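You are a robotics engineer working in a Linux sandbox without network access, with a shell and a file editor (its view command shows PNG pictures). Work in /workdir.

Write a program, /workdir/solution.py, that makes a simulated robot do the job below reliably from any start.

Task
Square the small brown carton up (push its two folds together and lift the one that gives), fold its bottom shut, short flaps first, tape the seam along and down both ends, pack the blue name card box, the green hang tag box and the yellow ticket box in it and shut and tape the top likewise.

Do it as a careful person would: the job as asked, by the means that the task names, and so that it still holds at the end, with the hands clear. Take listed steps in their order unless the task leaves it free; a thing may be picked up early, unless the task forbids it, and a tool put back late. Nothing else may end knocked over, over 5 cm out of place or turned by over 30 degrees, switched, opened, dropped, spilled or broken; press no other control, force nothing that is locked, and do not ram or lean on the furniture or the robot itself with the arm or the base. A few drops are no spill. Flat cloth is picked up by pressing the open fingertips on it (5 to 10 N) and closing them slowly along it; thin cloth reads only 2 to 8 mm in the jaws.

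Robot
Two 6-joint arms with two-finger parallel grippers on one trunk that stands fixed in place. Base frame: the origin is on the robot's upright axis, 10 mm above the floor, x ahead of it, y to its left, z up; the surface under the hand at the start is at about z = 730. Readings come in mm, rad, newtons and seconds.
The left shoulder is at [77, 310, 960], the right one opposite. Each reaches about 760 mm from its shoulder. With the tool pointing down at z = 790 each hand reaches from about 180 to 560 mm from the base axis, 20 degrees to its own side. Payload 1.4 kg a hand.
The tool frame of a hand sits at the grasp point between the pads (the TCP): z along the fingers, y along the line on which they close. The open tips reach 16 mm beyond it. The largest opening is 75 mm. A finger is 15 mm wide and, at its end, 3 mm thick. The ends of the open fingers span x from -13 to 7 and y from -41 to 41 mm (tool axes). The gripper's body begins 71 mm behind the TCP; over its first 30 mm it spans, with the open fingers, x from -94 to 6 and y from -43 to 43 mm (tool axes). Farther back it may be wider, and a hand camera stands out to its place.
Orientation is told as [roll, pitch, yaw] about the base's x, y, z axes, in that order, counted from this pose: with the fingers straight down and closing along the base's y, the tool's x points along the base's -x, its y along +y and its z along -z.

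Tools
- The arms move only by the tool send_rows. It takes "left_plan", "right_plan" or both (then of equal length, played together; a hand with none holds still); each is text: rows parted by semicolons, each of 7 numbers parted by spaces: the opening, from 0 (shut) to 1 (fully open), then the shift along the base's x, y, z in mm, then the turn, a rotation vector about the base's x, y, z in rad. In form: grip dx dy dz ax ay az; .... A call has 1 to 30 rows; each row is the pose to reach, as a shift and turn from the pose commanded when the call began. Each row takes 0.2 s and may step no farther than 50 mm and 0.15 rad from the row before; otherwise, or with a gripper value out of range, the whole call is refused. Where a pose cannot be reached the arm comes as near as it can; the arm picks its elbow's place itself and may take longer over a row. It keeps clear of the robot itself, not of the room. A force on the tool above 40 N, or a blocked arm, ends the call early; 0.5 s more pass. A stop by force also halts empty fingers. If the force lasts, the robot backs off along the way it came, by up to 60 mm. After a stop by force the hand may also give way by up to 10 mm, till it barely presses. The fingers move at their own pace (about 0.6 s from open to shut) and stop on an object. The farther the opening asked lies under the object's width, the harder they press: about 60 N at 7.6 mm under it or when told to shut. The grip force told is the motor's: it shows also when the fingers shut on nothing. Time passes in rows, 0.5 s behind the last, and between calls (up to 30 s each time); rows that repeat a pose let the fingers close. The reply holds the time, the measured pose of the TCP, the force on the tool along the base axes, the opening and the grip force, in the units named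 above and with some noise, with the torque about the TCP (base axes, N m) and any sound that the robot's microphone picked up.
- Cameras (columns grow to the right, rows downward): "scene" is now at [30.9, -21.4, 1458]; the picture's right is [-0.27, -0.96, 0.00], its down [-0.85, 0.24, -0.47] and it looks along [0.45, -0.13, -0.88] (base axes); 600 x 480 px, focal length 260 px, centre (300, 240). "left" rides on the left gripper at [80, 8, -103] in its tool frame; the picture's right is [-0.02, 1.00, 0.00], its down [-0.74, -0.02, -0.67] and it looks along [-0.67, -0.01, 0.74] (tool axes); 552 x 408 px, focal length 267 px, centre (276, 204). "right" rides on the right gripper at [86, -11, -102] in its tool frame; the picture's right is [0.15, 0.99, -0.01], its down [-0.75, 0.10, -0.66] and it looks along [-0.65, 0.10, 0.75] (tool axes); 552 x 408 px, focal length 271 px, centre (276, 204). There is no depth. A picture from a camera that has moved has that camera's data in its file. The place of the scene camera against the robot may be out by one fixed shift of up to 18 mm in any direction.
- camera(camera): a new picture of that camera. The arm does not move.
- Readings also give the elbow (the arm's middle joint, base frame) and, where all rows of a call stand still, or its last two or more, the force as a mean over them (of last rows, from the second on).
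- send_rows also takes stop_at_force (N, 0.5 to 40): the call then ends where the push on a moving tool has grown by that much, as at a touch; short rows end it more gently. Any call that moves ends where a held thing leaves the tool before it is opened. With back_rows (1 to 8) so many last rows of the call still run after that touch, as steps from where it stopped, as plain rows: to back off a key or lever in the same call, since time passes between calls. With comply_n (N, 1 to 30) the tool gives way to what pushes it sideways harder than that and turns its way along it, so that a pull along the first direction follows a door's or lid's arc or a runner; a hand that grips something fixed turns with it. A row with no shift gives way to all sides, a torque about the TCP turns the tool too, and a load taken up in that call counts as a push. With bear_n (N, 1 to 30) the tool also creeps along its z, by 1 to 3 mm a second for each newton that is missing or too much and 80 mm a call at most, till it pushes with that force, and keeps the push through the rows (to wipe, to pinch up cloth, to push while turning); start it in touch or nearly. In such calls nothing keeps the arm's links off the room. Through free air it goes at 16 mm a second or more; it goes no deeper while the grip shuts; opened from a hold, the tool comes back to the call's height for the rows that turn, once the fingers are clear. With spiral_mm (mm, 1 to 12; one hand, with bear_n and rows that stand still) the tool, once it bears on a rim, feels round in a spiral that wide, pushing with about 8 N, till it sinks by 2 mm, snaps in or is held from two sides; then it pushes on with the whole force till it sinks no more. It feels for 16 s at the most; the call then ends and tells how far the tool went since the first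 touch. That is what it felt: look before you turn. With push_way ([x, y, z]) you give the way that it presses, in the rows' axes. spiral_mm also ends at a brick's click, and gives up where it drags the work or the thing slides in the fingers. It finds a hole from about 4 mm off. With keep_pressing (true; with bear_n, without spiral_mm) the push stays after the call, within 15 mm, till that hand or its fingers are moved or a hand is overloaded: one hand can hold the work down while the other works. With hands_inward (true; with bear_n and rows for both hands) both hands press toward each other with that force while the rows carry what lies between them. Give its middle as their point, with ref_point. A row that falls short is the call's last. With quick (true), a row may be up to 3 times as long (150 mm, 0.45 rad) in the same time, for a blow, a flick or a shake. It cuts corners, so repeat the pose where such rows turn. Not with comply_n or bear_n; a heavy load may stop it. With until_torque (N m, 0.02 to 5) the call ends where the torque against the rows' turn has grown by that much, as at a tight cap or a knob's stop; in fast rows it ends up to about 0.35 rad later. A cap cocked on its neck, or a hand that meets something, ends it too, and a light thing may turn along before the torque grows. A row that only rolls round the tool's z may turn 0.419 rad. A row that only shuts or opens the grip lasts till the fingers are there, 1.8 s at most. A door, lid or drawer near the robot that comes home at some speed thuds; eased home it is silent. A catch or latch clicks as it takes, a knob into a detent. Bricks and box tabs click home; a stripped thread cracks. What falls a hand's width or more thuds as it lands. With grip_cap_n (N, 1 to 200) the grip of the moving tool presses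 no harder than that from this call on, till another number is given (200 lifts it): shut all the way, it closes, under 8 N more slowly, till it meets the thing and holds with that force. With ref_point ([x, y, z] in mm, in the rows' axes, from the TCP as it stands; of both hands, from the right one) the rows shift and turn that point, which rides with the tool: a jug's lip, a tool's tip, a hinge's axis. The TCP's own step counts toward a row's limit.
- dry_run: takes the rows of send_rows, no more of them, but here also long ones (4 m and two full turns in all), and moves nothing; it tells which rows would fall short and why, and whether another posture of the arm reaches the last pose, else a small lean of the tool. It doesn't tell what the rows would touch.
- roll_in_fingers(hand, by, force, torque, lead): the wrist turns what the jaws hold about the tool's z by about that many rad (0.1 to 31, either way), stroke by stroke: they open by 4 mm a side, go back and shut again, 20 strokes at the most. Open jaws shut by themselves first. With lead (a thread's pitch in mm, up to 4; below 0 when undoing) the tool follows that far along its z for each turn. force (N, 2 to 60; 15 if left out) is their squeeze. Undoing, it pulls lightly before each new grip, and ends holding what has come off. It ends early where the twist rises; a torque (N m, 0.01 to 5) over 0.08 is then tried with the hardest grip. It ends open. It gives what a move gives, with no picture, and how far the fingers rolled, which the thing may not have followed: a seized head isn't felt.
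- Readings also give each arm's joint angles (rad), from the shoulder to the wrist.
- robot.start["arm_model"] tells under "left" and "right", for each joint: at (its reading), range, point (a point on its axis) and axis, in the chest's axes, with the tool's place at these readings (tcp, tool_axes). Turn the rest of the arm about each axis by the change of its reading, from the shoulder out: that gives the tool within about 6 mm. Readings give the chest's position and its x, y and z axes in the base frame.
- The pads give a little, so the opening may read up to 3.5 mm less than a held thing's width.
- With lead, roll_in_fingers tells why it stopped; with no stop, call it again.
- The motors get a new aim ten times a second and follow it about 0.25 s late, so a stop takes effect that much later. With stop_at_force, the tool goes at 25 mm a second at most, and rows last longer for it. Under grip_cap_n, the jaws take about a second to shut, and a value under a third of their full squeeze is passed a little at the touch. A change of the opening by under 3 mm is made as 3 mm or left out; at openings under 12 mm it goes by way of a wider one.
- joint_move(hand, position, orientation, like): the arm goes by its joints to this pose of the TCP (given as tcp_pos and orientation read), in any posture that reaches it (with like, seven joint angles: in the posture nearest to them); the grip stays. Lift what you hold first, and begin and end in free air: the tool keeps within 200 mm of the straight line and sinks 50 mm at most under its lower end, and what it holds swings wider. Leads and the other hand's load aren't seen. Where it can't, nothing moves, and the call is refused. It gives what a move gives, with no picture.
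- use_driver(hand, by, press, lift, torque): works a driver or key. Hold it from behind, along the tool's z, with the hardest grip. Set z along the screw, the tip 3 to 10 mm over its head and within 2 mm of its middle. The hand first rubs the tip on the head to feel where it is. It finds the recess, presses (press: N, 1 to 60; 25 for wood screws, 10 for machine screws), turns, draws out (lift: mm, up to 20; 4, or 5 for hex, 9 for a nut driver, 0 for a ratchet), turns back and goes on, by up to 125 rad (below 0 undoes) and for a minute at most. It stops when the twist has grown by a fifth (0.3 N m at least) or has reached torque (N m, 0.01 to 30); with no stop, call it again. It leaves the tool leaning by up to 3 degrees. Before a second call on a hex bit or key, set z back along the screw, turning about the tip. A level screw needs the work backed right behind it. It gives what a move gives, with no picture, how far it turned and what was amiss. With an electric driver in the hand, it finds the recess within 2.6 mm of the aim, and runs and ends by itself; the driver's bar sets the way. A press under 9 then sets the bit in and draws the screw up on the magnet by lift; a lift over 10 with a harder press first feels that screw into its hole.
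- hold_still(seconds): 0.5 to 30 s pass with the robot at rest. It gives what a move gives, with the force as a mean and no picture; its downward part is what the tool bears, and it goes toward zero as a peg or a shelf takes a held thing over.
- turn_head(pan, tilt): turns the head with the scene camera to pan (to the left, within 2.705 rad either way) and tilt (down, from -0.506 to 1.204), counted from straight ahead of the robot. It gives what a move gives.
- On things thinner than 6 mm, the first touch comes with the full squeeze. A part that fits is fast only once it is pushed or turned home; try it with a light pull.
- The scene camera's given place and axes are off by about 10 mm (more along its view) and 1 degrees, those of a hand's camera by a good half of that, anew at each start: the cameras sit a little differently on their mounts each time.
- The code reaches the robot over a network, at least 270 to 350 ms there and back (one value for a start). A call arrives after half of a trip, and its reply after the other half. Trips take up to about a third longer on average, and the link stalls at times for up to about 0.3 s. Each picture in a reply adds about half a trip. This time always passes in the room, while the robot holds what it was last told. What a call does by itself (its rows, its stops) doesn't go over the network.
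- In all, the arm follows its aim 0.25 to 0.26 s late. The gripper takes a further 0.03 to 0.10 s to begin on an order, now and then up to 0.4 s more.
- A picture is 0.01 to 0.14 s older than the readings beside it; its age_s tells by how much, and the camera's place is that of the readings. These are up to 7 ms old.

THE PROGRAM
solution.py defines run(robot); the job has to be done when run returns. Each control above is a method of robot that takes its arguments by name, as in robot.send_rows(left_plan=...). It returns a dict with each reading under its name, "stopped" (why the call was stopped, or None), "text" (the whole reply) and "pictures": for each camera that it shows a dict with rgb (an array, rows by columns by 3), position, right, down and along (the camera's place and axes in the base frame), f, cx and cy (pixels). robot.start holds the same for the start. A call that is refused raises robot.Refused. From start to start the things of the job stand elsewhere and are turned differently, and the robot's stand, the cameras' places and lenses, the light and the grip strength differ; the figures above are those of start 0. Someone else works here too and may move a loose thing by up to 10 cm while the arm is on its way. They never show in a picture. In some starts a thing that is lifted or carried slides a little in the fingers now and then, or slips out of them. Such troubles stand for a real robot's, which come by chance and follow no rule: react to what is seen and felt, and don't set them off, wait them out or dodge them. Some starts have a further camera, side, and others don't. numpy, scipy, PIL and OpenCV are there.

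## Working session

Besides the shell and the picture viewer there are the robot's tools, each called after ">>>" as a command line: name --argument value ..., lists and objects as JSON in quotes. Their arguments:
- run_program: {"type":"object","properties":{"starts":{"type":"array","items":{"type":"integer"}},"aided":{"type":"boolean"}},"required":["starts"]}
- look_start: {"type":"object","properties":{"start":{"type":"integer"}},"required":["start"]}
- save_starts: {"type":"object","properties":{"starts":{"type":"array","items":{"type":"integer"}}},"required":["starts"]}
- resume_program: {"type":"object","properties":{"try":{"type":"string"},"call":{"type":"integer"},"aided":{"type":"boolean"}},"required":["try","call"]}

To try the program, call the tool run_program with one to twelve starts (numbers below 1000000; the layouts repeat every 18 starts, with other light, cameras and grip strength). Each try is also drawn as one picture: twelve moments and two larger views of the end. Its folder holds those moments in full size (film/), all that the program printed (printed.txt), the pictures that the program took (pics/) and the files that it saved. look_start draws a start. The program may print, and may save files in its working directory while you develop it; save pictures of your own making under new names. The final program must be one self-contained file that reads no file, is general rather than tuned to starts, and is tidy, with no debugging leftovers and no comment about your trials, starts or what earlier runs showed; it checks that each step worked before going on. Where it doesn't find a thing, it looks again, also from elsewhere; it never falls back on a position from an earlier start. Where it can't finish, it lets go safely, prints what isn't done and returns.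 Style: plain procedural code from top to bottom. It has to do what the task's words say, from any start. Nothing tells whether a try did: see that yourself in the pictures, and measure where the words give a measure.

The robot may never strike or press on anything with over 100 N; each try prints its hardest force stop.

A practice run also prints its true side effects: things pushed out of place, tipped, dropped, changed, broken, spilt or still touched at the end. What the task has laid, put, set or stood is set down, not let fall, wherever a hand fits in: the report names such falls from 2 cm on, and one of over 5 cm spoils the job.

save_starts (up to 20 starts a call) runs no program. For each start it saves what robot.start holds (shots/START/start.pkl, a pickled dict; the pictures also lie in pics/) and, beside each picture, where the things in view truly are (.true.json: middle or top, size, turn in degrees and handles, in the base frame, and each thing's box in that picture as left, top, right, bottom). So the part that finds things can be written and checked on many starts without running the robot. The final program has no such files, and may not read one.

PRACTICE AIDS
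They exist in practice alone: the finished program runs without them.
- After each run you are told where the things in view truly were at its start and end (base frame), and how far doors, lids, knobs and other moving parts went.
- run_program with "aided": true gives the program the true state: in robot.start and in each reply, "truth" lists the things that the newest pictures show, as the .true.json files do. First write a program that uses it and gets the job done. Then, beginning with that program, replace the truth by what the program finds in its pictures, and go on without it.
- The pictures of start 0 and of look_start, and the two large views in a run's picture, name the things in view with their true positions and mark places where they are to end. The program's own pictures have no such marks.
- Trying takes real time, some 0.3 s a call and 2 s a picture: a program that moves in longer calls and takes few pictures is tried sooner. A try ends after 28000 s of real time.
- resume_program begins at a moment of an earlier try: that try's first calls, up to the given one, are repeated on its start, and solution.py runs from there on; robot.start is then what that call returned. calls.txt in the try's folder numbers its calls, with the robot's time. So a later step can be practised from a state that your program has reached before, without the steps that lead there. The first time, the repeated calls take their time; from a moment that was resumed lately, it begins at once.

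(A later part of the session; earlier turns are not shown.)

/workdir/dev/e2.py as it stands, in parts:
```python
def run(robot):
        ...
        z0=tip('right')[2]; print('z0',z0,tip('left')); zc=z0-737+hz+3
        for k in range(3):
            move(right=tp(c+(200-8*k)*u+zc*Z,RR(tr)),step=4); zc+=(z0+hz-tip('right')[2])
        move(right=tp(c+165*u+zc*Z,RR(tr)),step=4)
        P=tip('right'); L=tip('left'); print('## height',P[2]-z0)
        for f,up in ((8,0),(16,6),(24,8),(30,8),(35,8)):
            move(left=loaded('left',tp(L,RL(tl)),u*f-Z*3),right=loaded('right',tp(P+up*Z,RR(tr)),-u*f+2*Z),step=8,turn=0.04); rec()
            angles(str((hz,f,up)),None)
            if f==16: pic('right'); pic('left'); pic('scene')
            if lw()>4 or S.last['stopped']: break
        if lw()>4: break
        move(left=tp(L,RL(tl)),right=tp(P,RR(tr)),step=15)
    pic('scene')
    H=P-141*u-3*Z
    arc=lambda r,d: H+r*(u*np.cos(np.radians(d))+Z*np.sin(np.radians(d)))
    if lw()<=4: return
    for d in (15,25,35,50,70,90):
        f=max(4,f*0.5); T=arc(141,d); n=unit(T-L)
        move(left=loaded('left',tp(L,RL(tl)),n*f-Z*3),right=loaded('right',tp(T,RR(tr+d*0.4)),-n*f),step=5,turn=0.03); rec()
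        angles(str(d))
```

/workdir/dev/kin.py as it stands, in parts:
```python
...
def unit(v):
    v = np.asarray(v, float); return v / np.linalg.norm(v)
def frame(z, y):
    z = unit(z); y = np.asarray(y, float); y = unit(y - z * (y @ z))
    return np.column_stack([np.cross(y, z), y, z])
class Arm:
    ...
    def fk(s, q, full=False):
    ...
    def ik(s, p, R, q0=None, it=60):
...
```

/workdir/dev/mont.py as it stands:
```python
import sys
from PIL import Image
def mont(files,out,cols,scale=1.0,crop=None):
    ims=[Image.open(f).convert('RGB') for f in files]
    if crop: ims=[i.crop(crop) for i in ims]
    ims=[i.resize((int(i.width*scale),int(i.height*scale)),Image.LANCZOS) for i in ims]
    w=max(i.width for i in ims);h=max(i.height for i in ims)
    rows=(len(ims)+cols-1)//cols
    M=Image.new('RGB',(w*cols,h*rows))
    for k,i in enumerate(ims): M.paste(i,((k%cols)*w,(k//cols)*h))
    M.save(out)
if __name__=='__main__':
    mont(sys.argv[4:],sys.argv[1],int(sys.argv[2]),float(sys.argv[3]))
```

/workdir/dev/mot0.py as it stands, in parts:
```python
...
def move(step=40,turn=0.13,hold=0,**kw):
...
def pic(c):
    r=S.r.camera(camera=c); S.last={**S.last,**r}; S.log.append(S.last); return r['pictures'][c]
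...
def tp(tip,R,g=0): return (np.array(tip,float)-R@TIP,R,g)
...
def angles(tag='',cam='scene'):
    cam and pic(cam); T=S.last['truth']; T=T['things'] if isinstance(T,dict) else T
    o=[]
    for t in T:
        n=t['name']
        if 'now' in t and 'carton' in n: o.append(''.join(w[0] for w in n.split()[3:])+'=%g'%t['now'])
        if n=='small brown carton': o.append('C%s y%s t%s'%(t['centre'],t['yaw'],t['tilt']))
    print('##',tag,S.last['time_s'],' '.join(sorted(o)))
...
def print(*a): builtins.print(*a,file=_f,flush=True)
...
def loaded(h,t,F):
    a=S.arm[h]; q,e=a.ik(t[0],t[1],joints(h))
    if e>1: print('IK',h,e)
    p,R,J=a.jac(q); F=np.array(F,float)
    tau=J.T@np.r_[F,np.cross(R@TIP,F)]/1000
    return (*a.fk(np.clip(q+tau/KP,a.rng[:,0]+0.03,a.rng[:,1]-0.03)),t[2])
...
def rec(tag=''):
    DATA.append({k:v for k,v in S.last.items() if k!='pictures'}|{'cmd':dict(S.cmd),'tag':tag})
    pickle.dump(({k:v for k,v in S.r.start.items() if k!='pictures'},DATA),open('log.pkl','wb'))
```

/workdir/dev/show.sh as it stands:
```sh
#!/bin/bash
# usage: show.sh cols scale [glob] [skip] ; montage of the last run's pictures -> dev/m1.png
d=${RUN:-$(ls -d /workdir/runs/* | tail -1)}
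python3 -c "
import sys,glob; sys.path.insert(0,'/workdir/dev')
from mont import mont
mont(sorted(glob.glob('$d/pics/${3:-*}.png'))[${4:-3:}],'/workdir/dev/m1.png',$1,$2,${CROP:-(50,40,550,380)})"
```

```bash
cd /workdir; d=$(ls -d runs/* | tail -1); cut -d q -f1 $d/out.txt | sed 's/ [a-z]*f=-*0[.0-9]*//g; s/  */ /g' | grep -B1 -E "^(##|stopped|z0)" | grep -v "^--" | head -60; dev/show.sh 4 0.7
```

```text
right at [ 316.6 -332.9 757.5] err [-2.24 -4.18 -2.95] [-0.57 1.06 0.31] F [3.1, -0.7, -1.2] 
## pushed 8.5 C[334.0, -86.0, 739.0] y-93.0 t0 bw=178 lw=2
right at [ 317.8 -349.1 761.4] err [ 0.04 0.3 13.79] [-0.28 0.3 -0.21] F [-2.4, -1.2, 8.0] 
z0 748.7256881551489 [338. 29.99 742.22]
right at [ 324.4 -322. 763.8] err [ 4.55 -12.55 -6.44] [-2.15 -1.38 0.17] F [0.2, -4.8, -1.0] 
## height 2.200021300800927
right at [ 327. -321.1 767.6] err [ 10.3 -29.72 -15.16] [-9.07 -3.79 1.67] F [-1.1, -7.4, 0.2] 
## (5, 8, 0) 20.8 C[334.0, -71.0, 739.0] y-92.0 t0 bw=177.9 lw=2.1
right at [ 326.6 -319.4 771.4] err [ 15.91 -52.99 -34.17] [-15.03 -6.41 3.52] F [-1.0, -14.1, 0.6] 
## (5, 16, 6) 22.8 C[334.0, -71.0, 739.0] y-92.0 t0 bw=176.1 lw=3.9
right at [ 326.9 -317.4 774.3] err [ 20.68 -72.98 -51.77] [-21.47 -9.85 5.41] F [-0.6, -22.3, 0.2] 
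## (5, 24, 8) 25.8 C[334.0, -70.0, 739.0] y-92.0 t0 bw=175.2 lw=4.8 rw=4.8
right at [ 321.6 -319.3 788.7] err [ 6.68 -35.78 -25.39] [-10.52 -3.55 2.86] F [-1.1, -9.2, 0.7] 
## 15 28.8 C[331.0, -71.0, 739.0] y-93.0 t0 bw=169.4 lw=10.6 rw=10.6
right at [ 321.8 -318.5 804.6] err [ 0.59 -22.94 -20.6 ] [-7.41 -0.93 2.16] F [-1.5, -6.6, -1.3] 
## 25 31.3 C[331.0, -70.0, 742.0] y-93.0 t2 bw=167.5 lw=12.5 rw=12.5
right at [ 327.3 -316.4 820.6] err [ 3.49 -25.43 -21.3 ] [-7.54 -2.33 1.87] F [0.3, -8.2, -1.2] 
## 35 33.4 C[333.0, -70.0, 747.0] y-92.0 t4 bw=167 lw=13 rw=13
right at [ 328.3 -288.5 859.5] err [ 2.62 -18.84 -5.79] [-4.11 -1.57 -0.13] F [-0.1, -11.6, 6.6] 
## 50 36.0 C[338.0, -70.0, 739.0] y-94.0 t0 bw=136.1 lw=43.9 rw=43.9
right at [ 335.3 -233.7 895.5] err [ 7.52 -2.66 11.19] [ 2.08 0.33 -2.38] F [1.7, -4.6, 5.3] 
## 70 39.1 C[338.0, -71.0, 740.0] y-94.0 t1 bw=104.8 lw=75.2 rw=75.2
right at [ 328.8 -188.9 883.7] err [-0.38 -3.62 -3.42] [-0.78 0.66 -0.1 ] F [0.7, -1.3, 1.1] 
## 90 42.5 C[340.0, -61.0, 790.0] y-93.0 t27 bw=140.2 lw=39.8 rw=39.8
```

View /workdir/dev/m1.png

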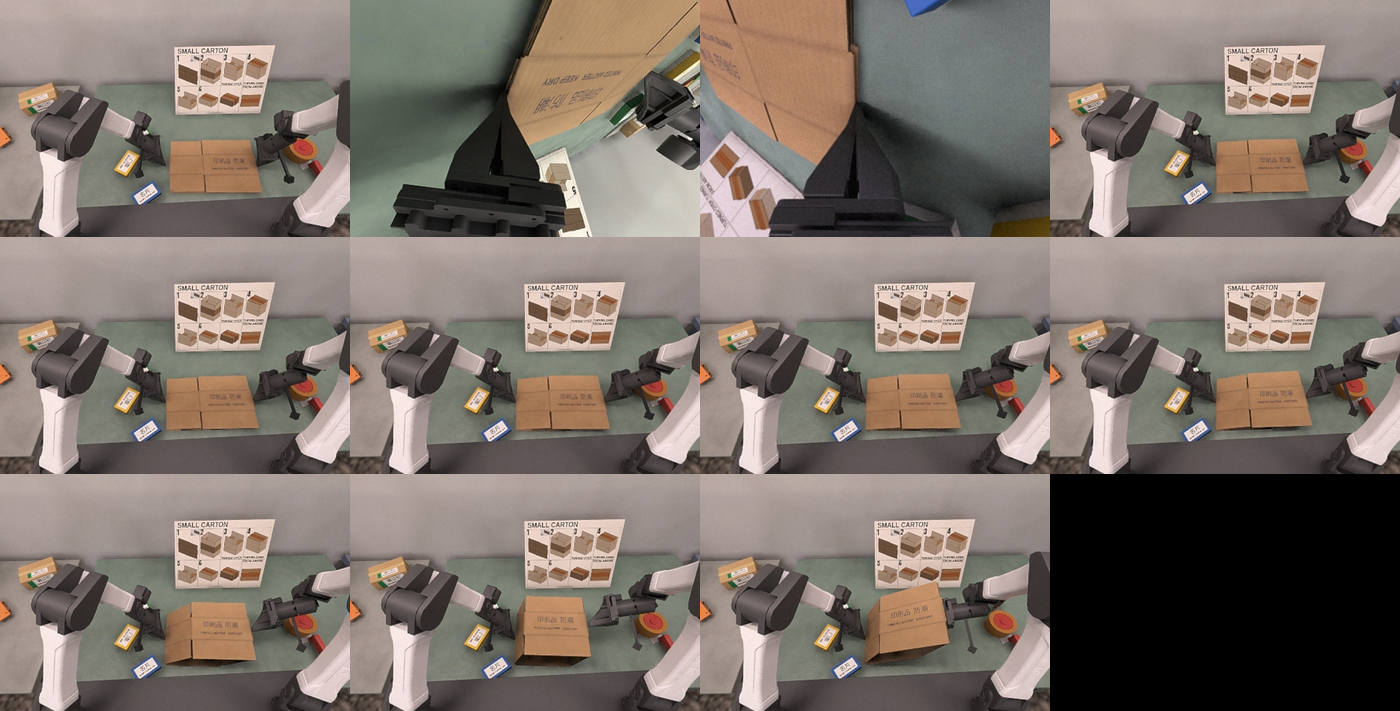

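```bash
cd /workdir
python3 - <<'E'
s=open('dev/e2.py').read()
i=s.index("    for d in (15,25,35,50,70,90):")
s=s[:i].replace("if f==16: pic('right'); pic('left'); pic('scene')","pass")+'''    def st(d,f,down=2,left=True):
        T=arc(141,d); n=unit(T-L); k={}
        if left: k['left']=loaded('left',tp(L,RL(min(60,tl+max(0,d-40)*0.4))),n*f*[1,1,0]-Z*3)
        move(right=loaded('right',tp(T,RR(min(60,tr+d*0.4)-max(0,d-90)*0.7)),-n*f-down*Z),step=6,turn=0.04,**k); rec()
    for d,f in ((12,18),(25,13),(40,9),(55,7),(70,6),(80,6),(90,6),(100,6),(110,6),(120,6)):
        st(d,f); angles(str(d),'scene' if d in(90,120) else None)
    move(left=tp(L-25*u+6*Z,RL(60)),step=8)
    for d,f in ((110,2),(100,1),(90,1),(80,0),(70,0),(60,0)):
        st(d,f,0,False); angles('back'+str(d),'scene' if d in(60,) else None)
    move(right=tp(arc(200,60),RR(40))); angles('free'); robot.hold_still(seconds=10); angles('later')
'''
open('dev/e2.py','w').write(s)
E
cat dev/kin.py dev/mot0.py dev/e2.py > solution.py
```

```text
(no output)
```

>>> run_program --starts '[4]' --aided true

```text
start 4: the program ran to its end; ended at 69 s after 38 calls; force stops 0; side effects: order tags is still touched; order tickets is still touched; picture: runs/012_start4/film.png
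truly, at the start (base frame, mm): small brown carton middle [332.0, -135.0, 739.0], turned -93.0 degrees; blue name card box middle [216.0, 116.0, 753.0], turned -56.0 degrees; small brown carton inside top [293.0, -133.0, 810.0], turned -93.0 degrees; green hang tag box middle [467.0, 128.0, 753.0], turned -155.0 degrees; yellow ticket box middle [349.0, 198.0, 753.0], turned 151.0 degrees; small brown carton left wall middle [334.0, -95.0, 745.0], turned to 2.0 degrees (shut 90.0, open 0.0); small brown carton left bottom flap middle [257.0, -91.0, 745.0], turned to 0.0 degrees (shut 90.0, open 0.0); small brown carton front bottom flap middle [251.0, -131.0, 739.0], turned to 0.0 degrees (shut 90.0, open 0.0); small brown carton left top flap middle [412.0, -100.0, 745.0], turned to 0.0 degrees (shut 90.0, open 0.0); small brown carton front top flap middle [413.0, -140.0, 739.0], turned to 0.0 degrees (shut 90.0, open 0.0); small brown carton back wall middle [324.0, -275.0, 747.0], turned to 178.0 degrees (shut 90.0, open 0.0); small brown carton back bottom flap middle [243.0, -270.0, 747.0], turned to 0.0 degrees (shut 90.0, open 0.0); small brown carton back top flap middle [405.0, -280.0, 747.0], turned to 0.0 degrees (shut 90.0, open 0.0); leaflet middle [698.0, -227.0, 870.0], turned -92.0 degrees
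truly, at the end (base frame, mm): small brown carton middle [401.0, -49.0, 739.0], turned -93.0 degrees; blue name card box middle [216.0, 116.0, 753.0], turned -56.0 degrees; small brown carton inside top [362.0, -47.0, 810.0], turned -93.0 degrees; green hang tag box middle [496.0, 150.0, 753.0], turned -153.0 degrees; yellow ticket box middle [342.0, 202.0, 753.0], turned 149.0 degrees; small brown carton left wall middle [404.0, 7.0, 786.0], turned to 38.5 degrees (shut 90.0, open 0.0); small brown carton left bottom flap middle [327.0, 12.0, 786.0], turned to 0.0 degrees (shut 90.0, open 0.0); small brown carton left top flap middle [482.0, 3.0, 786.0], turned to 0.0 degrees (shut 90.0, open 0.0); small brown carton front bottom flap middle [320.0, -44.0, 739.0], turned to 0.2 degrees (shut 90.0, open 0.0); small brown carton right bottom flap middle [314.0, -210.0, 783.0], turned to 0.0 degrees (shut 90.0, open 0.0); small brown carton back bottom flap middle [313.0, -153.0, 830.0], turned to 0.0 degrees (shut 90.0, open 0.0); small brown carton front top flap middle [482.0, -54.0, 739.0], turned to 1.0 degrees (shut 90.0, open 0.0); small brown carton right wall middle [391.0, -215.0, 783.0], turned to 38.5 degrees (shut 90.0, open 0.0); small brown carton back wall middle [395.0, -158.0, 830.0], turned to 141.5 degrees (shut 90.0, open 0.0); small brown carton right top flap middle [469.0, -219.0, 783.0], turned to -0.0 degrees (shut 90.0, open 0.0); small brown carton back top flap middle [476.0, -163.0, 830.0], turned to 0.0 degrees (shut 90.0, open 0.0)
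truly, parts that move: small brown carton left wall turns from 90 (shut) to 0 (open) degrees: 2 at the start, 2 to 89.6 on the way, 38.5 at the end; small brown carton left bottom flap turns from 90 (shut) to 0 (open) degrees: 0 at the start, 0 to 0 on the way, 0 at the end; small brown carton front bottom flap turns from 90 (shut) to 0 (open) degrees: 0 at the start, 0 to 0.2 on the way, 0.2 at the end; small brown carton left top flap turns from 90 (shut) to 0 (open) degrees: 0 at the start, 0 to 0 on the way, 0 at the end; small brown carton front top flap turns from 90 (shut) to 0 (open) degrees: 0 at the start, 0 to 1 on the way, 1 at the end; small brown carton back wall turns from 90 (shut) to 0 (open) degrees: 178 at the start, 90.4 to 178 on the way, 141.5 at the end; small brown carton back bottom flap turns from 90 (shut) to 0 (open) degrees: 0 at the start, 0 to 0 on the way, 0 at the end; small brown carton back top flap turns from 90 (shut) to 0 (open) degrees: 0 at the start, 0 to 0 on the way, 0 at the end
```

```bash
cd /workdir; d=$(ls -d runs/* | tail -1); cut -d q -f1 $d/out.txt | sed 's/ [a-z]*f=-*0[.0-9]*//g; s/  */ /g; s/err.*F/F/' | grep -B1 -E "^(##|stopped|z0)" | grep -v "^--" | paste - - | head -60; dev/show.sh 4 0.7; tail -3 $d/calls.txt
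```

```text
right at [ 316.6 -332.9 757.5] F [3.1, -0.7, -1.2] 	## pushed 8.5 C[334.0, -86.0, 739.0] y-93.0 t0 bw=178 lw=2
right at [ 317.8 -349.1 761.4] F [-2.4, -1.2, 8.0] 	z0 748.7256881551489 [338. 29.99 742.22]
right at [ 324.4 -322. 763.8] F [0.2, -4.8, -1.0] 	## height 2.200021300800927
right at [ 326.4 -321.2 767.6] F [0.5, -8.1, -0.7] 	## (5, 8, 0) 20.9 C[334.0, -71.0, 739.0] y-92.0 t0 bw=178 lw=2
right at [ 326.4 -319.4 771.2] F [0.1, -15.3, -0.1] 	## (5, 16, 6) 22.7 C[334.0, -71.0, 739.0] y-92.0 t0 bw=176.2 lw=3.8
right at [ 326.2 -317.3 773.8] F [-0.3, -22.1, 0.2] 	## (5, 24, 8) 24.3 C[334.0, -70.0, 739.0] y-92.0 t0 bw=175.3 lw=4.7
right at [ 322.4 -319.7 781.6] F [-1.8, -13.0, 1.2] 	## 12 26.5 C[332.0, -71.0, 739.0] y-93.0 t0 bw=172.5 lw=7.5
right at [ 321.5 -318. 799.2] F [-0.2, -11.6, 0.1] 	## 25 28.1 C[331.0, -71.0, 739.0] y-93.0 t0 bw=165.1 lw=14.9
right at [ 325.2 -308.7 827.3] F [-1.0, -10.8, 1.2] 	## 40 29.8 C[332.0, -70.0, 739.0] y-93.0 t0 bw=152.8 lw=27.2
right at [ 329.3 -282.6 860. ] F [1.6, -11.7, 6.0] 	## 55 31.6 C[340.0, -64.0, 739.0] y-95.0 t0 bw=136 lw=44
right at [ 332.2 -231.3 894.1] F [2.4, -6.2, 7.6] 	## 70 33.6 C[342.0, -68.0, 742.0] y-97.0 t2 bw=105.2 lw=74.9
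right at [ 332.9 -206.1 898.5] F [1.2, -3.2, 5.3] 	## 80 35.2 C[344.0, -74.0, 745.0] y-99.0 t3 bw=90.4 lw=89.6
right at [ 328.5 -186. 884.1] F [0.8, -1.8, 0.1] 	## 90 36.8 C[378.0, -75.0, 796.0] y-98.0 t23 bw=113.3 lw=66.7 rw=66.7
right at [ 328.8 -170.6 883.8] F [1.3, -9.3, 2.4] 	## 100 39.0 C[382.0, -69.0, 810.0] y-96.0 t30 bw=129 lw=51 rw=51
right at [ 323.8 -165.3 870.1] F [-2.8, -15.6, 6.8] 	## 110 40.8 C[385.0, -65.0, 801.0] y-99.0 t26 bw=116.9 lw=63.1 rw=63.1
right at [ 306.7 -158. 854.5] F [-7.0, -18.0, 4.8] 	## 120 42.6 C[381.0, -62.0, 791.0] y-105.0 t22 bw=98.4 lw=81.6 rw=81.6
right at [ 329.2 -135.6 884.4] F [0.6, -1.6, 0.5] 	## back110 46.7 C[390.0, -37.0, 810.0] y-101.0 t31 bw=124.4 ftf=1 lw=55.6 rw=55.6
right at [ 334.4 -159.4 895.6] F [-1.3, 1.8, -0.5] 	## back100 48.5 C[391.0, -44.0, 801.0] y-99.0 t26 bw=128.6 ftf=1 lw=51.4 rw=51.4
right at [ 329.1 -185. 893.9] F [0.0, 0.2, 1.1] 	## back90 50.3 C[392.0, -48.0, 786.0] y-98.0 t19 bw=128.8 ftf=1 lw=51.2 rw=51.2
right at [ 329.4 -208.8 894.2] F [-1.6, 1.8, -0.1] 	## back80 52.1 C[394.0, -50.0, 775.0] y-97.0 t14 bw=128.9 ftf=1 lw=51.1 rw=51.1
right at [ 328.1 -231.4 888.8] F [-1.0, 1.2, -0.1] 	## back70 53.9 C[395.0, -52.0, 764.0] y-96.0 t10 bw=129 ftf=1 lw=51 rw=51
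right at [ 327.1 -253.9 879.3] F [-2.1, 2.6, 1.6] 	## back60 55.7 C[401.0, -49.0, 739.0] y-93.0 t0 bw=141.5 ftf=1 lw=38.5
right at [ 326.4 -281.7 929.4] F [-0.5, 0.2, -1.5] 	## free 57.6 C[401.0, -49.0, 739.0] y-93.0 t0 bw=141.5 ftf=1 lw=38.5
## later 57.6 C[401.0, -49.0, 739.0] y-93.0 t0 bw=141.5 ftf=1 lw=38.5	
36 57.9 s camera
37 68.9 s hold_still
38 69.2 s camera
```

View /workdir/dev/m1.png

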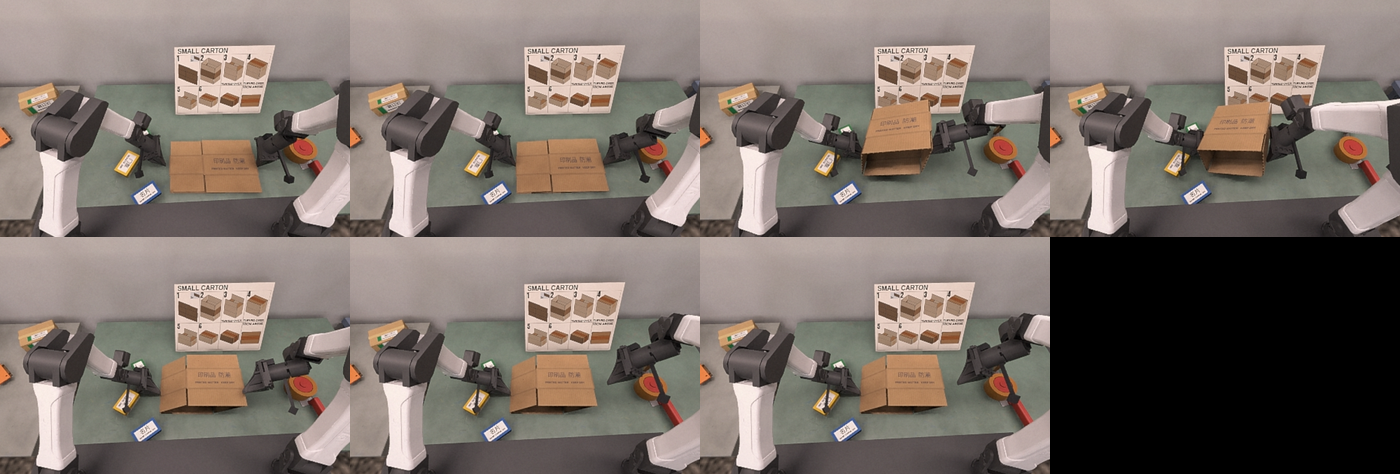

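```bash
cd /workdir
python3 - <<'E'
import pickle,numpy as np,cv2
from PIL import Image
L=pickle.load(open('runs/005_start2/log.pkl','rb'))
a=np.radians(-41); ex=np.array([np.cos(a),np.sin(a),0]); ey=np.array([-np.sin(a),np.cos(a),0])
ims=[]
for k,z in ((0,789),(2,789)):
    c=L[k]['pictures']['right']; s=3.5
    X,Y=np.meshgrid(np.arange(-180,180,1/s),np.arange(80,-90,-1/s))
    d=np.array([486,-526,z])+X[...,None]*ex+Y[...,None]*ey-c['position']; w=d@np.array(c['along'])
    im=cv2.remap(c['rgb'],(c['cx']+c['f']*(d@np.array(c['right']))/w).astype('f'),(c['cy']+c['f']*(d@np.array(c['down']))/w).astype('f'),cv2.INTER_CUBIC)
    for x in range(-160,180,20):
        for y in range(-80,80,20): cv2.circle(im,(int((x+180)*s),int((80-y)*s)),2 if x and y else 3,(0,0,255),-1)
    ims.append(im)
ims[1][:,:700]=cv2.resize(L[2]['pictures']['right']['rgb'][0:119,215:355],(700,595),interpolation=cv2.INTER_CUBIC)
Image.fromarray(np.vstack(ims)).save('dev/m1.png')
E
```

```text
(no output)
```

View /workdir/dev/m1.png

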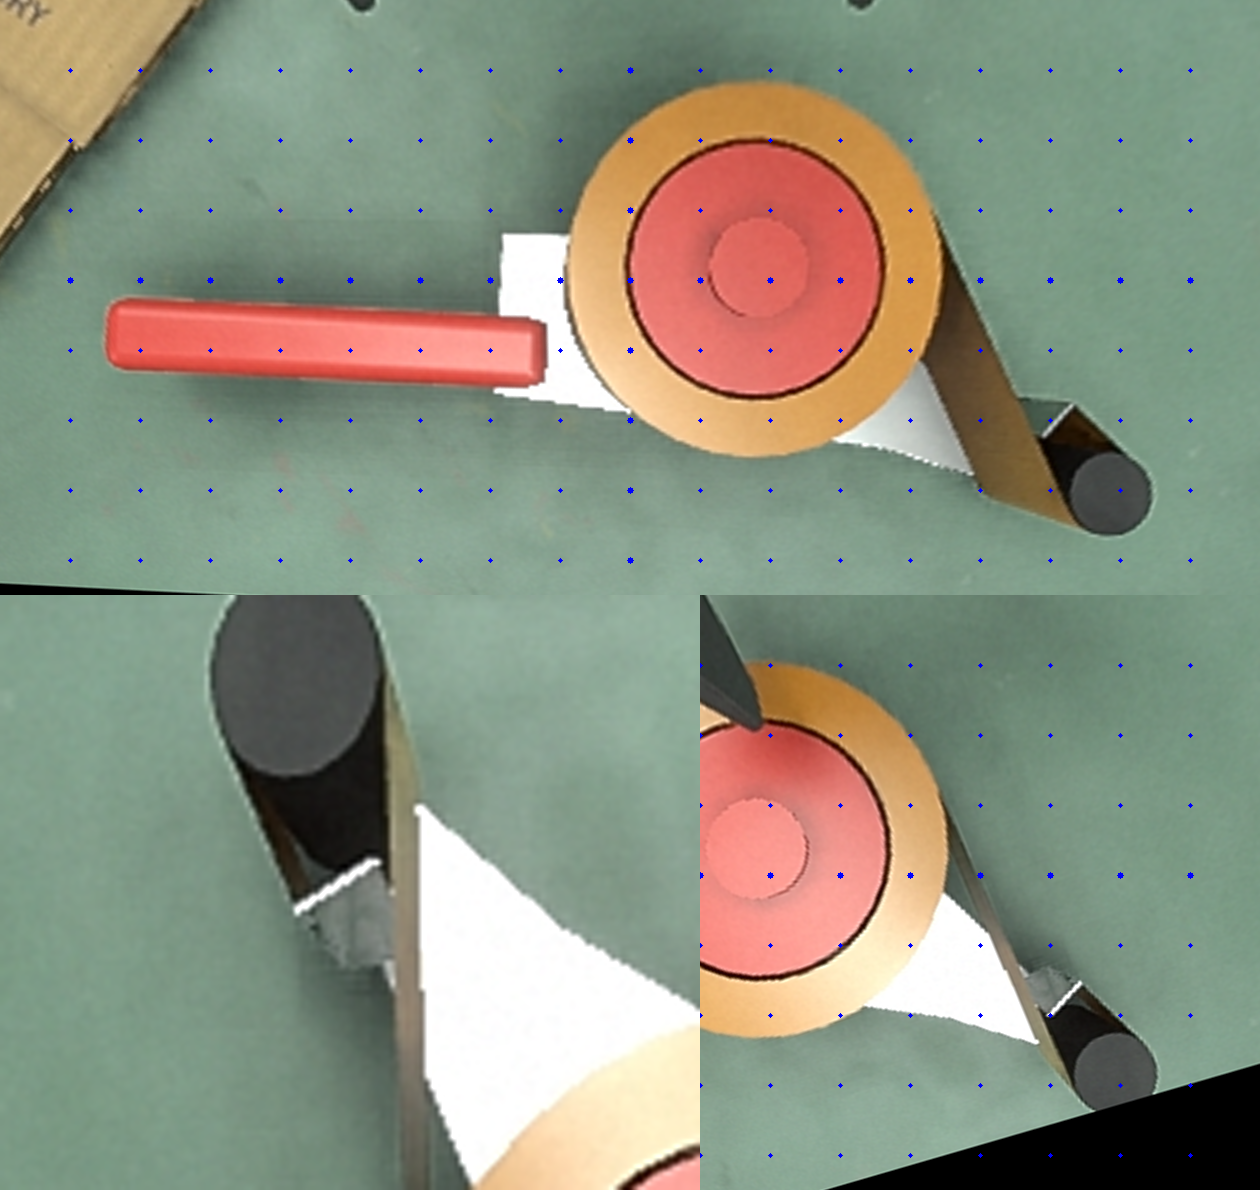

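```bash
cd /workdir
cat > dev/s1.py <<'E'
import sys,pickle; sys.path.insert(0,'dev')
from kin import *
np.set_printoptions(precision=2,suppress=True,linewidth=170)
s=pickle.load(open('shots/0/start.pkl','rb')); a=Arm(s,'right'); Z=np.array([0,0,1.])
true_rng=a.rng.copy(); a.rng=a.rng+[-0.5,0.5]; a.rng[2,0]=0.2
def marg(q): 
    m=np.minimum(q-true_rng[:,0],true_rng[:,1]-q); m[2]=min(m[2],q[2]-0.35); return m.min(),m.argmin()
def traj(c,gam,th,H,flip,gx=-55,p1=88,p2=32):
    t=np.array([np.cos(gam),np.sin(gam),0]); out=[]
    for s_,z,pit in ((-130,H-45,p1),(-122,H+12,p1),(-80,H+12,70),(0,H+12,50),(122,H+12,p2),(122,H-55,p2),(122,H-55,60)):
        pit=np.radians(pit); X=-t*np.cos(pit)-Z*np.sin(pit); Y=-t*np.sin(pit)+Z*np.cos(pit); G=np.column_stack([X,Y,np.cross(X,Y)])
        p=c+s_*t+z*Z+G@[gx-141.5,33.5,0]
        out.append((p,G@frame([np.sin(th),0,-np.cos(th)],[0,flip,0])))
    return out
for c in ([330,0,740],[420,0,740],[420,-120,740],[510,0,740],[510,-120,740]):
  print(c)
  for flip in (1,):
    for th in (0,22,45):
        row=[]
        for gam in (90,110,130,150,170,190,210):
            m=(9,0)
            for H in (161,91):
                q=a.at
                for p,R in traj(np.array(c,float),np.radians(gam),np.radians(th),H,flip):
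                    q,e=a.ik(p,R,q); m=min(m,marg(q) if e<1 else (-1,9))
            row.append('%5.2f/%d'%m)
        print('  flip',flip,'th',th,*row)
E
python3 dev/s1.py
```

```text
[330, 0, 740]
  flip 1 th 0 -1.00/9 -1.00/9 -1.00/9 -1.00/9 -1.00/9 -1.00/9 -1.00/9
  flip 1 th 22 -1.00/9 -1.00/9 -1.00/9 -1.00/9 -1.00/9 -0.42/2 -1.00/9
  flip 1 th 45 -1.00/9 -1.00/9 -1.00/9 -1.00/9 -1.00/9 -1.00/9 -1.00/9
[420, 0, 740]
  flip 1 th 0 -1.00/9 -1.00/9 -1.00/9 -1.00/9 -1.00/9 -1.00/9 -1.00/9
  flip 1 th 22 -1.00/9 -1.00/9 -1.00/9 -1.00/9 -0.43/5 -1.00/9 -1.00/9
  flip 1 th 45 -1.00/9 -1.00/9 -1.00/9 -1.00/9 -1.00/9 -1.00/9 -1.00/9
[420, -120, 740]
  flip 1 th 0 -1.00/9 -1.00/9 -1.00/9 -1.00/9 -1.00/9 -1.00/9 -1.00/9
  flip 1 th 22 -1.00/9 -1.00/9 -1.00/9 -1.00/9 -0.43/2 -1.00/9 -1.00/9
  flip 1 th 45 -1.00/9 -1.00/9 -1.00/9 -1.00/9 -1.00/9 -1.00/9 -1.00/9
[510, 0, 740]
  flip 1 th 0 -1.00/9 -1.00/9 -1.00/9 -1.00/9 -1.00/9 -1.00/9 -1.00/9
  flip 1 th 22 -1.00/9 -1.00/9 -1.00/9 -1.00/9 -1.00/9 -1.00/9 -1.00/9
  flip 1 th 45 -1.00/9 -1.00/9 -1.00/9 -1.00/9 -1.00/9 -1.00/9 -1.00/9
[510, -120, 740]
  flip 1 th 0 -1.00/9 -1.00/9 -1.00/9 -1.00/9 -1.00/9 -1.00/9 -1.00/9
  flip 1 th 22 -1.00/9 -1.00/9 -1.00/9 -0.45/5 -1.00/9 -1.00/9 -1.00/9
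  flip 1 th 45 -1.00/9 -1.00/9 -1.00/9 -1.00/9 -1.00/9 -1.00/9 -1.00/9
```

```bash
cd /workdir; cat > dev/aik.py <<'E'
import numpy as np
LIM=np.array([[-2.58309,3.01942],[-1.53589,2.05949],[0.03491,3.05433],[-1.53589,1.53589],[0.03491,3.10669],[-2.05949,2.05949]])
def aik(h,p,R):
    sg=1 if h=='right' else -1
    z=R[:,2]; W=p-166.2*z-44*R[:,0]-[60,-300*sg,960]
    az=np.arctan2(W[1],W[0]); f=np.array([np.cos(az),np.sin(az),0]); l=np.array([-f[1],f[0],0])
    side=np.arcsin(np.clip(z@l,-1,1)); ph=np.arctan2(-z[2],z@f)
    if ph<-2: ph+=2*np.pi
    r=W@f-20-74*np.cos(ph); v=W[2]+74*np.sin(ph); d=np.hypot(r,v); L1=264; L2=np.hypot(245,60); b=np.arctan2(60,245)
    over=max(0,d-(L1+L2-0.01)); d=np.clip(d,30,L1+L2-0.01)
    e=np.arccos((L1*L1+L2*L2-d*d)/(2*L1*L2)); s=np.arccos((L1*L1+d*d-L2*L2)/(2*L1*d))
    q2=np.arctan2(r,v)-s; q3=np.pi-e+b; q4=ph-(q2+q3-np.pi/2)
    dn=-np.sin(ph)*f-np.cos(ph)*np.array([0,0,1.])
    roll=np.arctan2(np.cross(dn,R[:,0])@z,dn@R[:,0])
    return np.array([sg*az,q2,q3-over/100,q4,np.pi/2-sg*side,sg*roll])
def marg(q):
    m=np.minimum(q-LIM[:,0],LIM[:,1]-q); m[2]=min(m[2],q[2]-0.4); return m.min(),int(m.argmin())
E
cat > dev/s1.py <<'E'
import sys,pickle; sys.path.insert(0,'dev')
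from kin import *
from aik import *
np.set_printoptions(precision=2,suppress=True,linewidth=170)
s=pickle.load(open('shots/0/start.pkl','rb')); Z=np.array([0,0,1.])
def traj(c,gam,th,H,flip,gx=-55,p1=85,p2=35):
    t=np.array([np.cos(gam),np.sin(gam),0]); out=[]
    for s_,z,pit in ((-130,H-45,p1),(-122,H+12,p1),(-80,H+12,70),(0,H+12,50),(122,H+12,p2),(122,H-55,p2),(122,H-55,60)):
        pit=np.radians(pit); X=-t*np.cos(pit)-Z*np.sin(pit); Y=-t*np.sin(pit)+Z*np.cos(pit); G=np.column_stack([X,Y,np.cross(X,Y)])
        p=c+s_*t+z*Z+G@[gx-141.5,33.5,0]
        out.append((p,G@frame([np.sin(th),0,-np.cos(th)],[0,flip,0])))
    return out
if __name__=='__main__':
  for h in ('left','right'):
    a=Arm(s,h); q=np.array([0.4,0.7,1.1,0.5,0.9,-1.2]); print(aik(h,*a.fk(q))-q)
  for c in ([330,-100,740],[420,0,740],[420,-150,740],[510,-100,740]):
   print(c)
   for flip in (1,-1):
    for th in (-20,0,22,45,90):
        row=[]
        for gam in (50,70,90,110,130,150,170,190,210):
            m=(9,0)
            for H in (161,91):
                for p,R in traj(np.array(c,float),np.radians(gam),np.radians(th),H,flip):
                    m=min(m,marg(aik('right',p,R)))
            row.append('%5.2f/%d'%m)
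        print('  flip %2d th %3d'%(flip,th),*row)
E
python3 dev/s1.py
```

```text
[ 0.  0. -0.  0. -0. -0.]
[-0.  0. -0.  0.  0.  0.]
[330, -100, 740]
  flip  1 th -20 -1.98/3 -1.99/3 -1.65/3 -1.22/3 -0.97/3 -1.35/3 -1.81/3 -2.56/3 -2.23/3
  flip  1 th   0 -1.47/3 -0.99/5 -1.36/3 -0.99/5 -0.99/5 -0.99/5 -2.64/1 -1.40/3 -1.55/3
  flip  1 th  22 -1.74/2 -1.18/2 -0.95/5 -0.98/5 -1.02/5 -0.77/5 -2.60/1 -0.66/3 -0.76/3
  flip  1 th  45 -2.29/2 -1.80/2 -1.11/2 -0.99/5 -1.00/5 -0.98/5 -0.76/5 -0.70/3 -0.61/2
  flip  1 th  90 -3.01/2 -2.69/2 -2.18/2 -1.48/2 -1.07/3 -0.73/5 -0.93/5 -0.80/5 -0.81/2
  flip -1 th -20 -1.69/3 -1.99/3 -1.68/3 -0.91/3 -0.71/3 -1.18/3 -2.77/1 -1.84/3 -2.39/3
  flip -1 th   0 -1.95/2 -0.01/2 -0.05/2  0.05/2  0.07/3 -0.27/3 -1.72/3 -1.74/3 -1.71/3
  flip -1 th  22 -2.45/2 -1.93/2 -1.10/2  0.19/4  0.27/4  0.34/2  0.02/2 -0.28/3 -1.04/5
  flip -1 th  45 -2.83/2 -2.43/2 -1.81/2 -1.00/2 -0.28/3  0.31/3  0.10/3 -0.40/2 -0.87/3
  flip -1 th  90 -3.09/2 -2.91/2 -2.51/2 -1.92/2 -1.16/2 -0.98/3 -0.81/2 -0.88/2 -0.86/2
[420, 0, 740]
  flip  1 th -20 -1.94/3 -1.19/3 -0.86/3 -1.00/5 -1.01/5 -1.03/5 -0.88/3 -1.64/3 -2.32/3
  flip  1 th   0 -2.50/2 -0.99/5 -0.99/5 -0.99/5 -0.99/5 -0.99/5 -0.99/5 -0.99/5 -1.72/2
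  flip  1 th  22 -3.04/2 -2.38/2 -1.18/2 -1.04/5 -0.84/5 -0.64/5 -0.43/5 -0.55/2 -1.51/2
  flip  1 th  45 -3.59/2 -3.03/2 -2.22/2 -1.14/2 -0.94/5 -0.88/5 -0.49/5 -0.92/2 -1.56/2
  flip  1 th  90 -4.30/2 -3.96/2 -3.38/2 -2.58/2 -1.58/2 -1.06/2 -1.37/2 -1.63/2 -1.82/2
  flip -1 th -20 -1.75/3 -1.08/3 -0.60/3 -0.41/3 -0.29/3 -0.46/3 -0.96/3 -1.96/3 -2.58/3
  flip -1 th   0 -3.27/2 -1.24/2 -0.48/2  0.41/3  0.34/3  0.01/3 -0.39/3 -1.06/3 -1.83/2
  flip -1 th  22 -3.74/2 -3.13/2 -1.98/2 -0.56/2  0.45/4  0.69/4  0.21/2 -0.84/2 -1.69/2
  flip -1 th  45 -4.13/2 -3.68/2 -2.95/2 -1.92/2 -0.63/2 -0.25/2 -0.75/2 -1.26/2 -1.73/2
  flip -1 th  90 -4.38/2 -4.20/2 -3.76/2 -3.09/2 -2.19/2 -1.64/2 -1.82/2 -1.92/2 -1.91/2
[420, -150, 740]
  flip  1 th -20 -1.75/3 -1.33/3 -1.02/3 -0.99/5 -1.05/5 -1.25/3 -1.91/3 -1.95/3 -2.14/3
  flip  1 th   0 -0.99/5 -0.99/5 -0.99/5 -0.99/5 -0.99/5 -1.19/3 -1.65/3 -1.54/3 -1.55/3
  flip  1 th  22 -1.82/2 -0.94/2 -1.03/5 -0.98/5 -0.74/5 -0.51/5 -1.59/1 -0.79/2 -1.38/2
  flip  1 th  45 -2.43/2 -1.74/2 -1.08/5 -1.01/5 -1.06/5 -0.83/5 -0.36/5 -0.86/2 -1.33/2
  flip  1 th  90 -3.30/2 -2.80/2 -2.10/2 -1.23/2 -1.02/3 -0.94/5 -0.99/2 -1.17/2 -1.28/2
  flip -1 th -20 -1.73/3 -1.02/3 -0.70/3 -0.54/3 -0.69/3 -1.42/3 -2.47/3 -2.57/3 -2.22/3
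  flip -1 th   0 -0.63/2  0.07/2  0.14/2  0.24/3 -0.08/3 -0.62/3 -1.68/1 -1.69/3 -1.71/3
  flip -1 th  22 -2.57/2 -1.72/2 -0.40/2  0.32/4  0.48/4  0.15/2 -0.21/2 -1.00/2 -1.52/2
  flip -1 th  45 -3.05/2 -2.44/2 -1.59/2 -0.51/2  0.40/4 -0.15/2 -0.63/2 -1.06/2 -1.40/2
  flip -1 th  90 -3.49/2 -3.13/2 -2.55/2 -1.77/2 -1.00/2 -1.18/2 -1.28/2 -1.29/2 -1.21/2
[510, -100, 740]
  flip  1 th -20 -1.19/3 -0.80/3 -0.95/5 -1.05/5 -0.97/5 -0.91/5 -1.20/3 -2.46/3 -2.20/3
  flip  1 th   0 -0.99/5 -0.99/5 -0.99/5 -0.99/5 -0.99/5 -0.99/5 -0.99/5 -1.84/2 -2.30/2
  flip  1 th  22 -2.75/2 -1.64/2 -1.08/5 -0.88/5 -0.68/5 -0.47/5 -0.51/2 -1.52/2 -2.25/2
  flip  1 th  45 -3.38/2 -2.60/2 -1.54/2 -1.00/5 -0.92/5 -0.55/5 -0.96/2 -1.63/2 -2.17/2
  flip  1 th  90 -4.28/2 -3.73/2 -2.95/2 -1.97/2 -1.16/2 -1.49/2 -1.77/2 -1.98/2 -2.10/2
  flip -1 th -20 -1.16/2 -0.58/3 -0.38/3 -0.25/3 -0.34/3 -0.73/3 -1.40/3 -2.48/3 -2.26/3
  flip -1 th   0 -1.59/2 -0.85/2  0.41/2  0.46/3  0.13/3 -0.22/3 -0.64/3 -1.95/2 -2.40/2
  flip -1 th  22 -3.50/2 -2.42/2 -0.97/2  0.44/4  0.68/4  0.17/2 -0.83/2 -1.71/2 -2.37/2
  flip -1 th  45 -4.01/2 -3.32/2 -2.32/2 -1.03/2 -0.32/2 -0.82/2 -1.34/2 -1.83/2 -2.22/2
  flip -1 th  90 -4.49/2 -4.09/2 -3.45/2 -2.57/2 -1.78/2 -1.99/2 -2.10/2 -2.12/2 -2.04/2
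```

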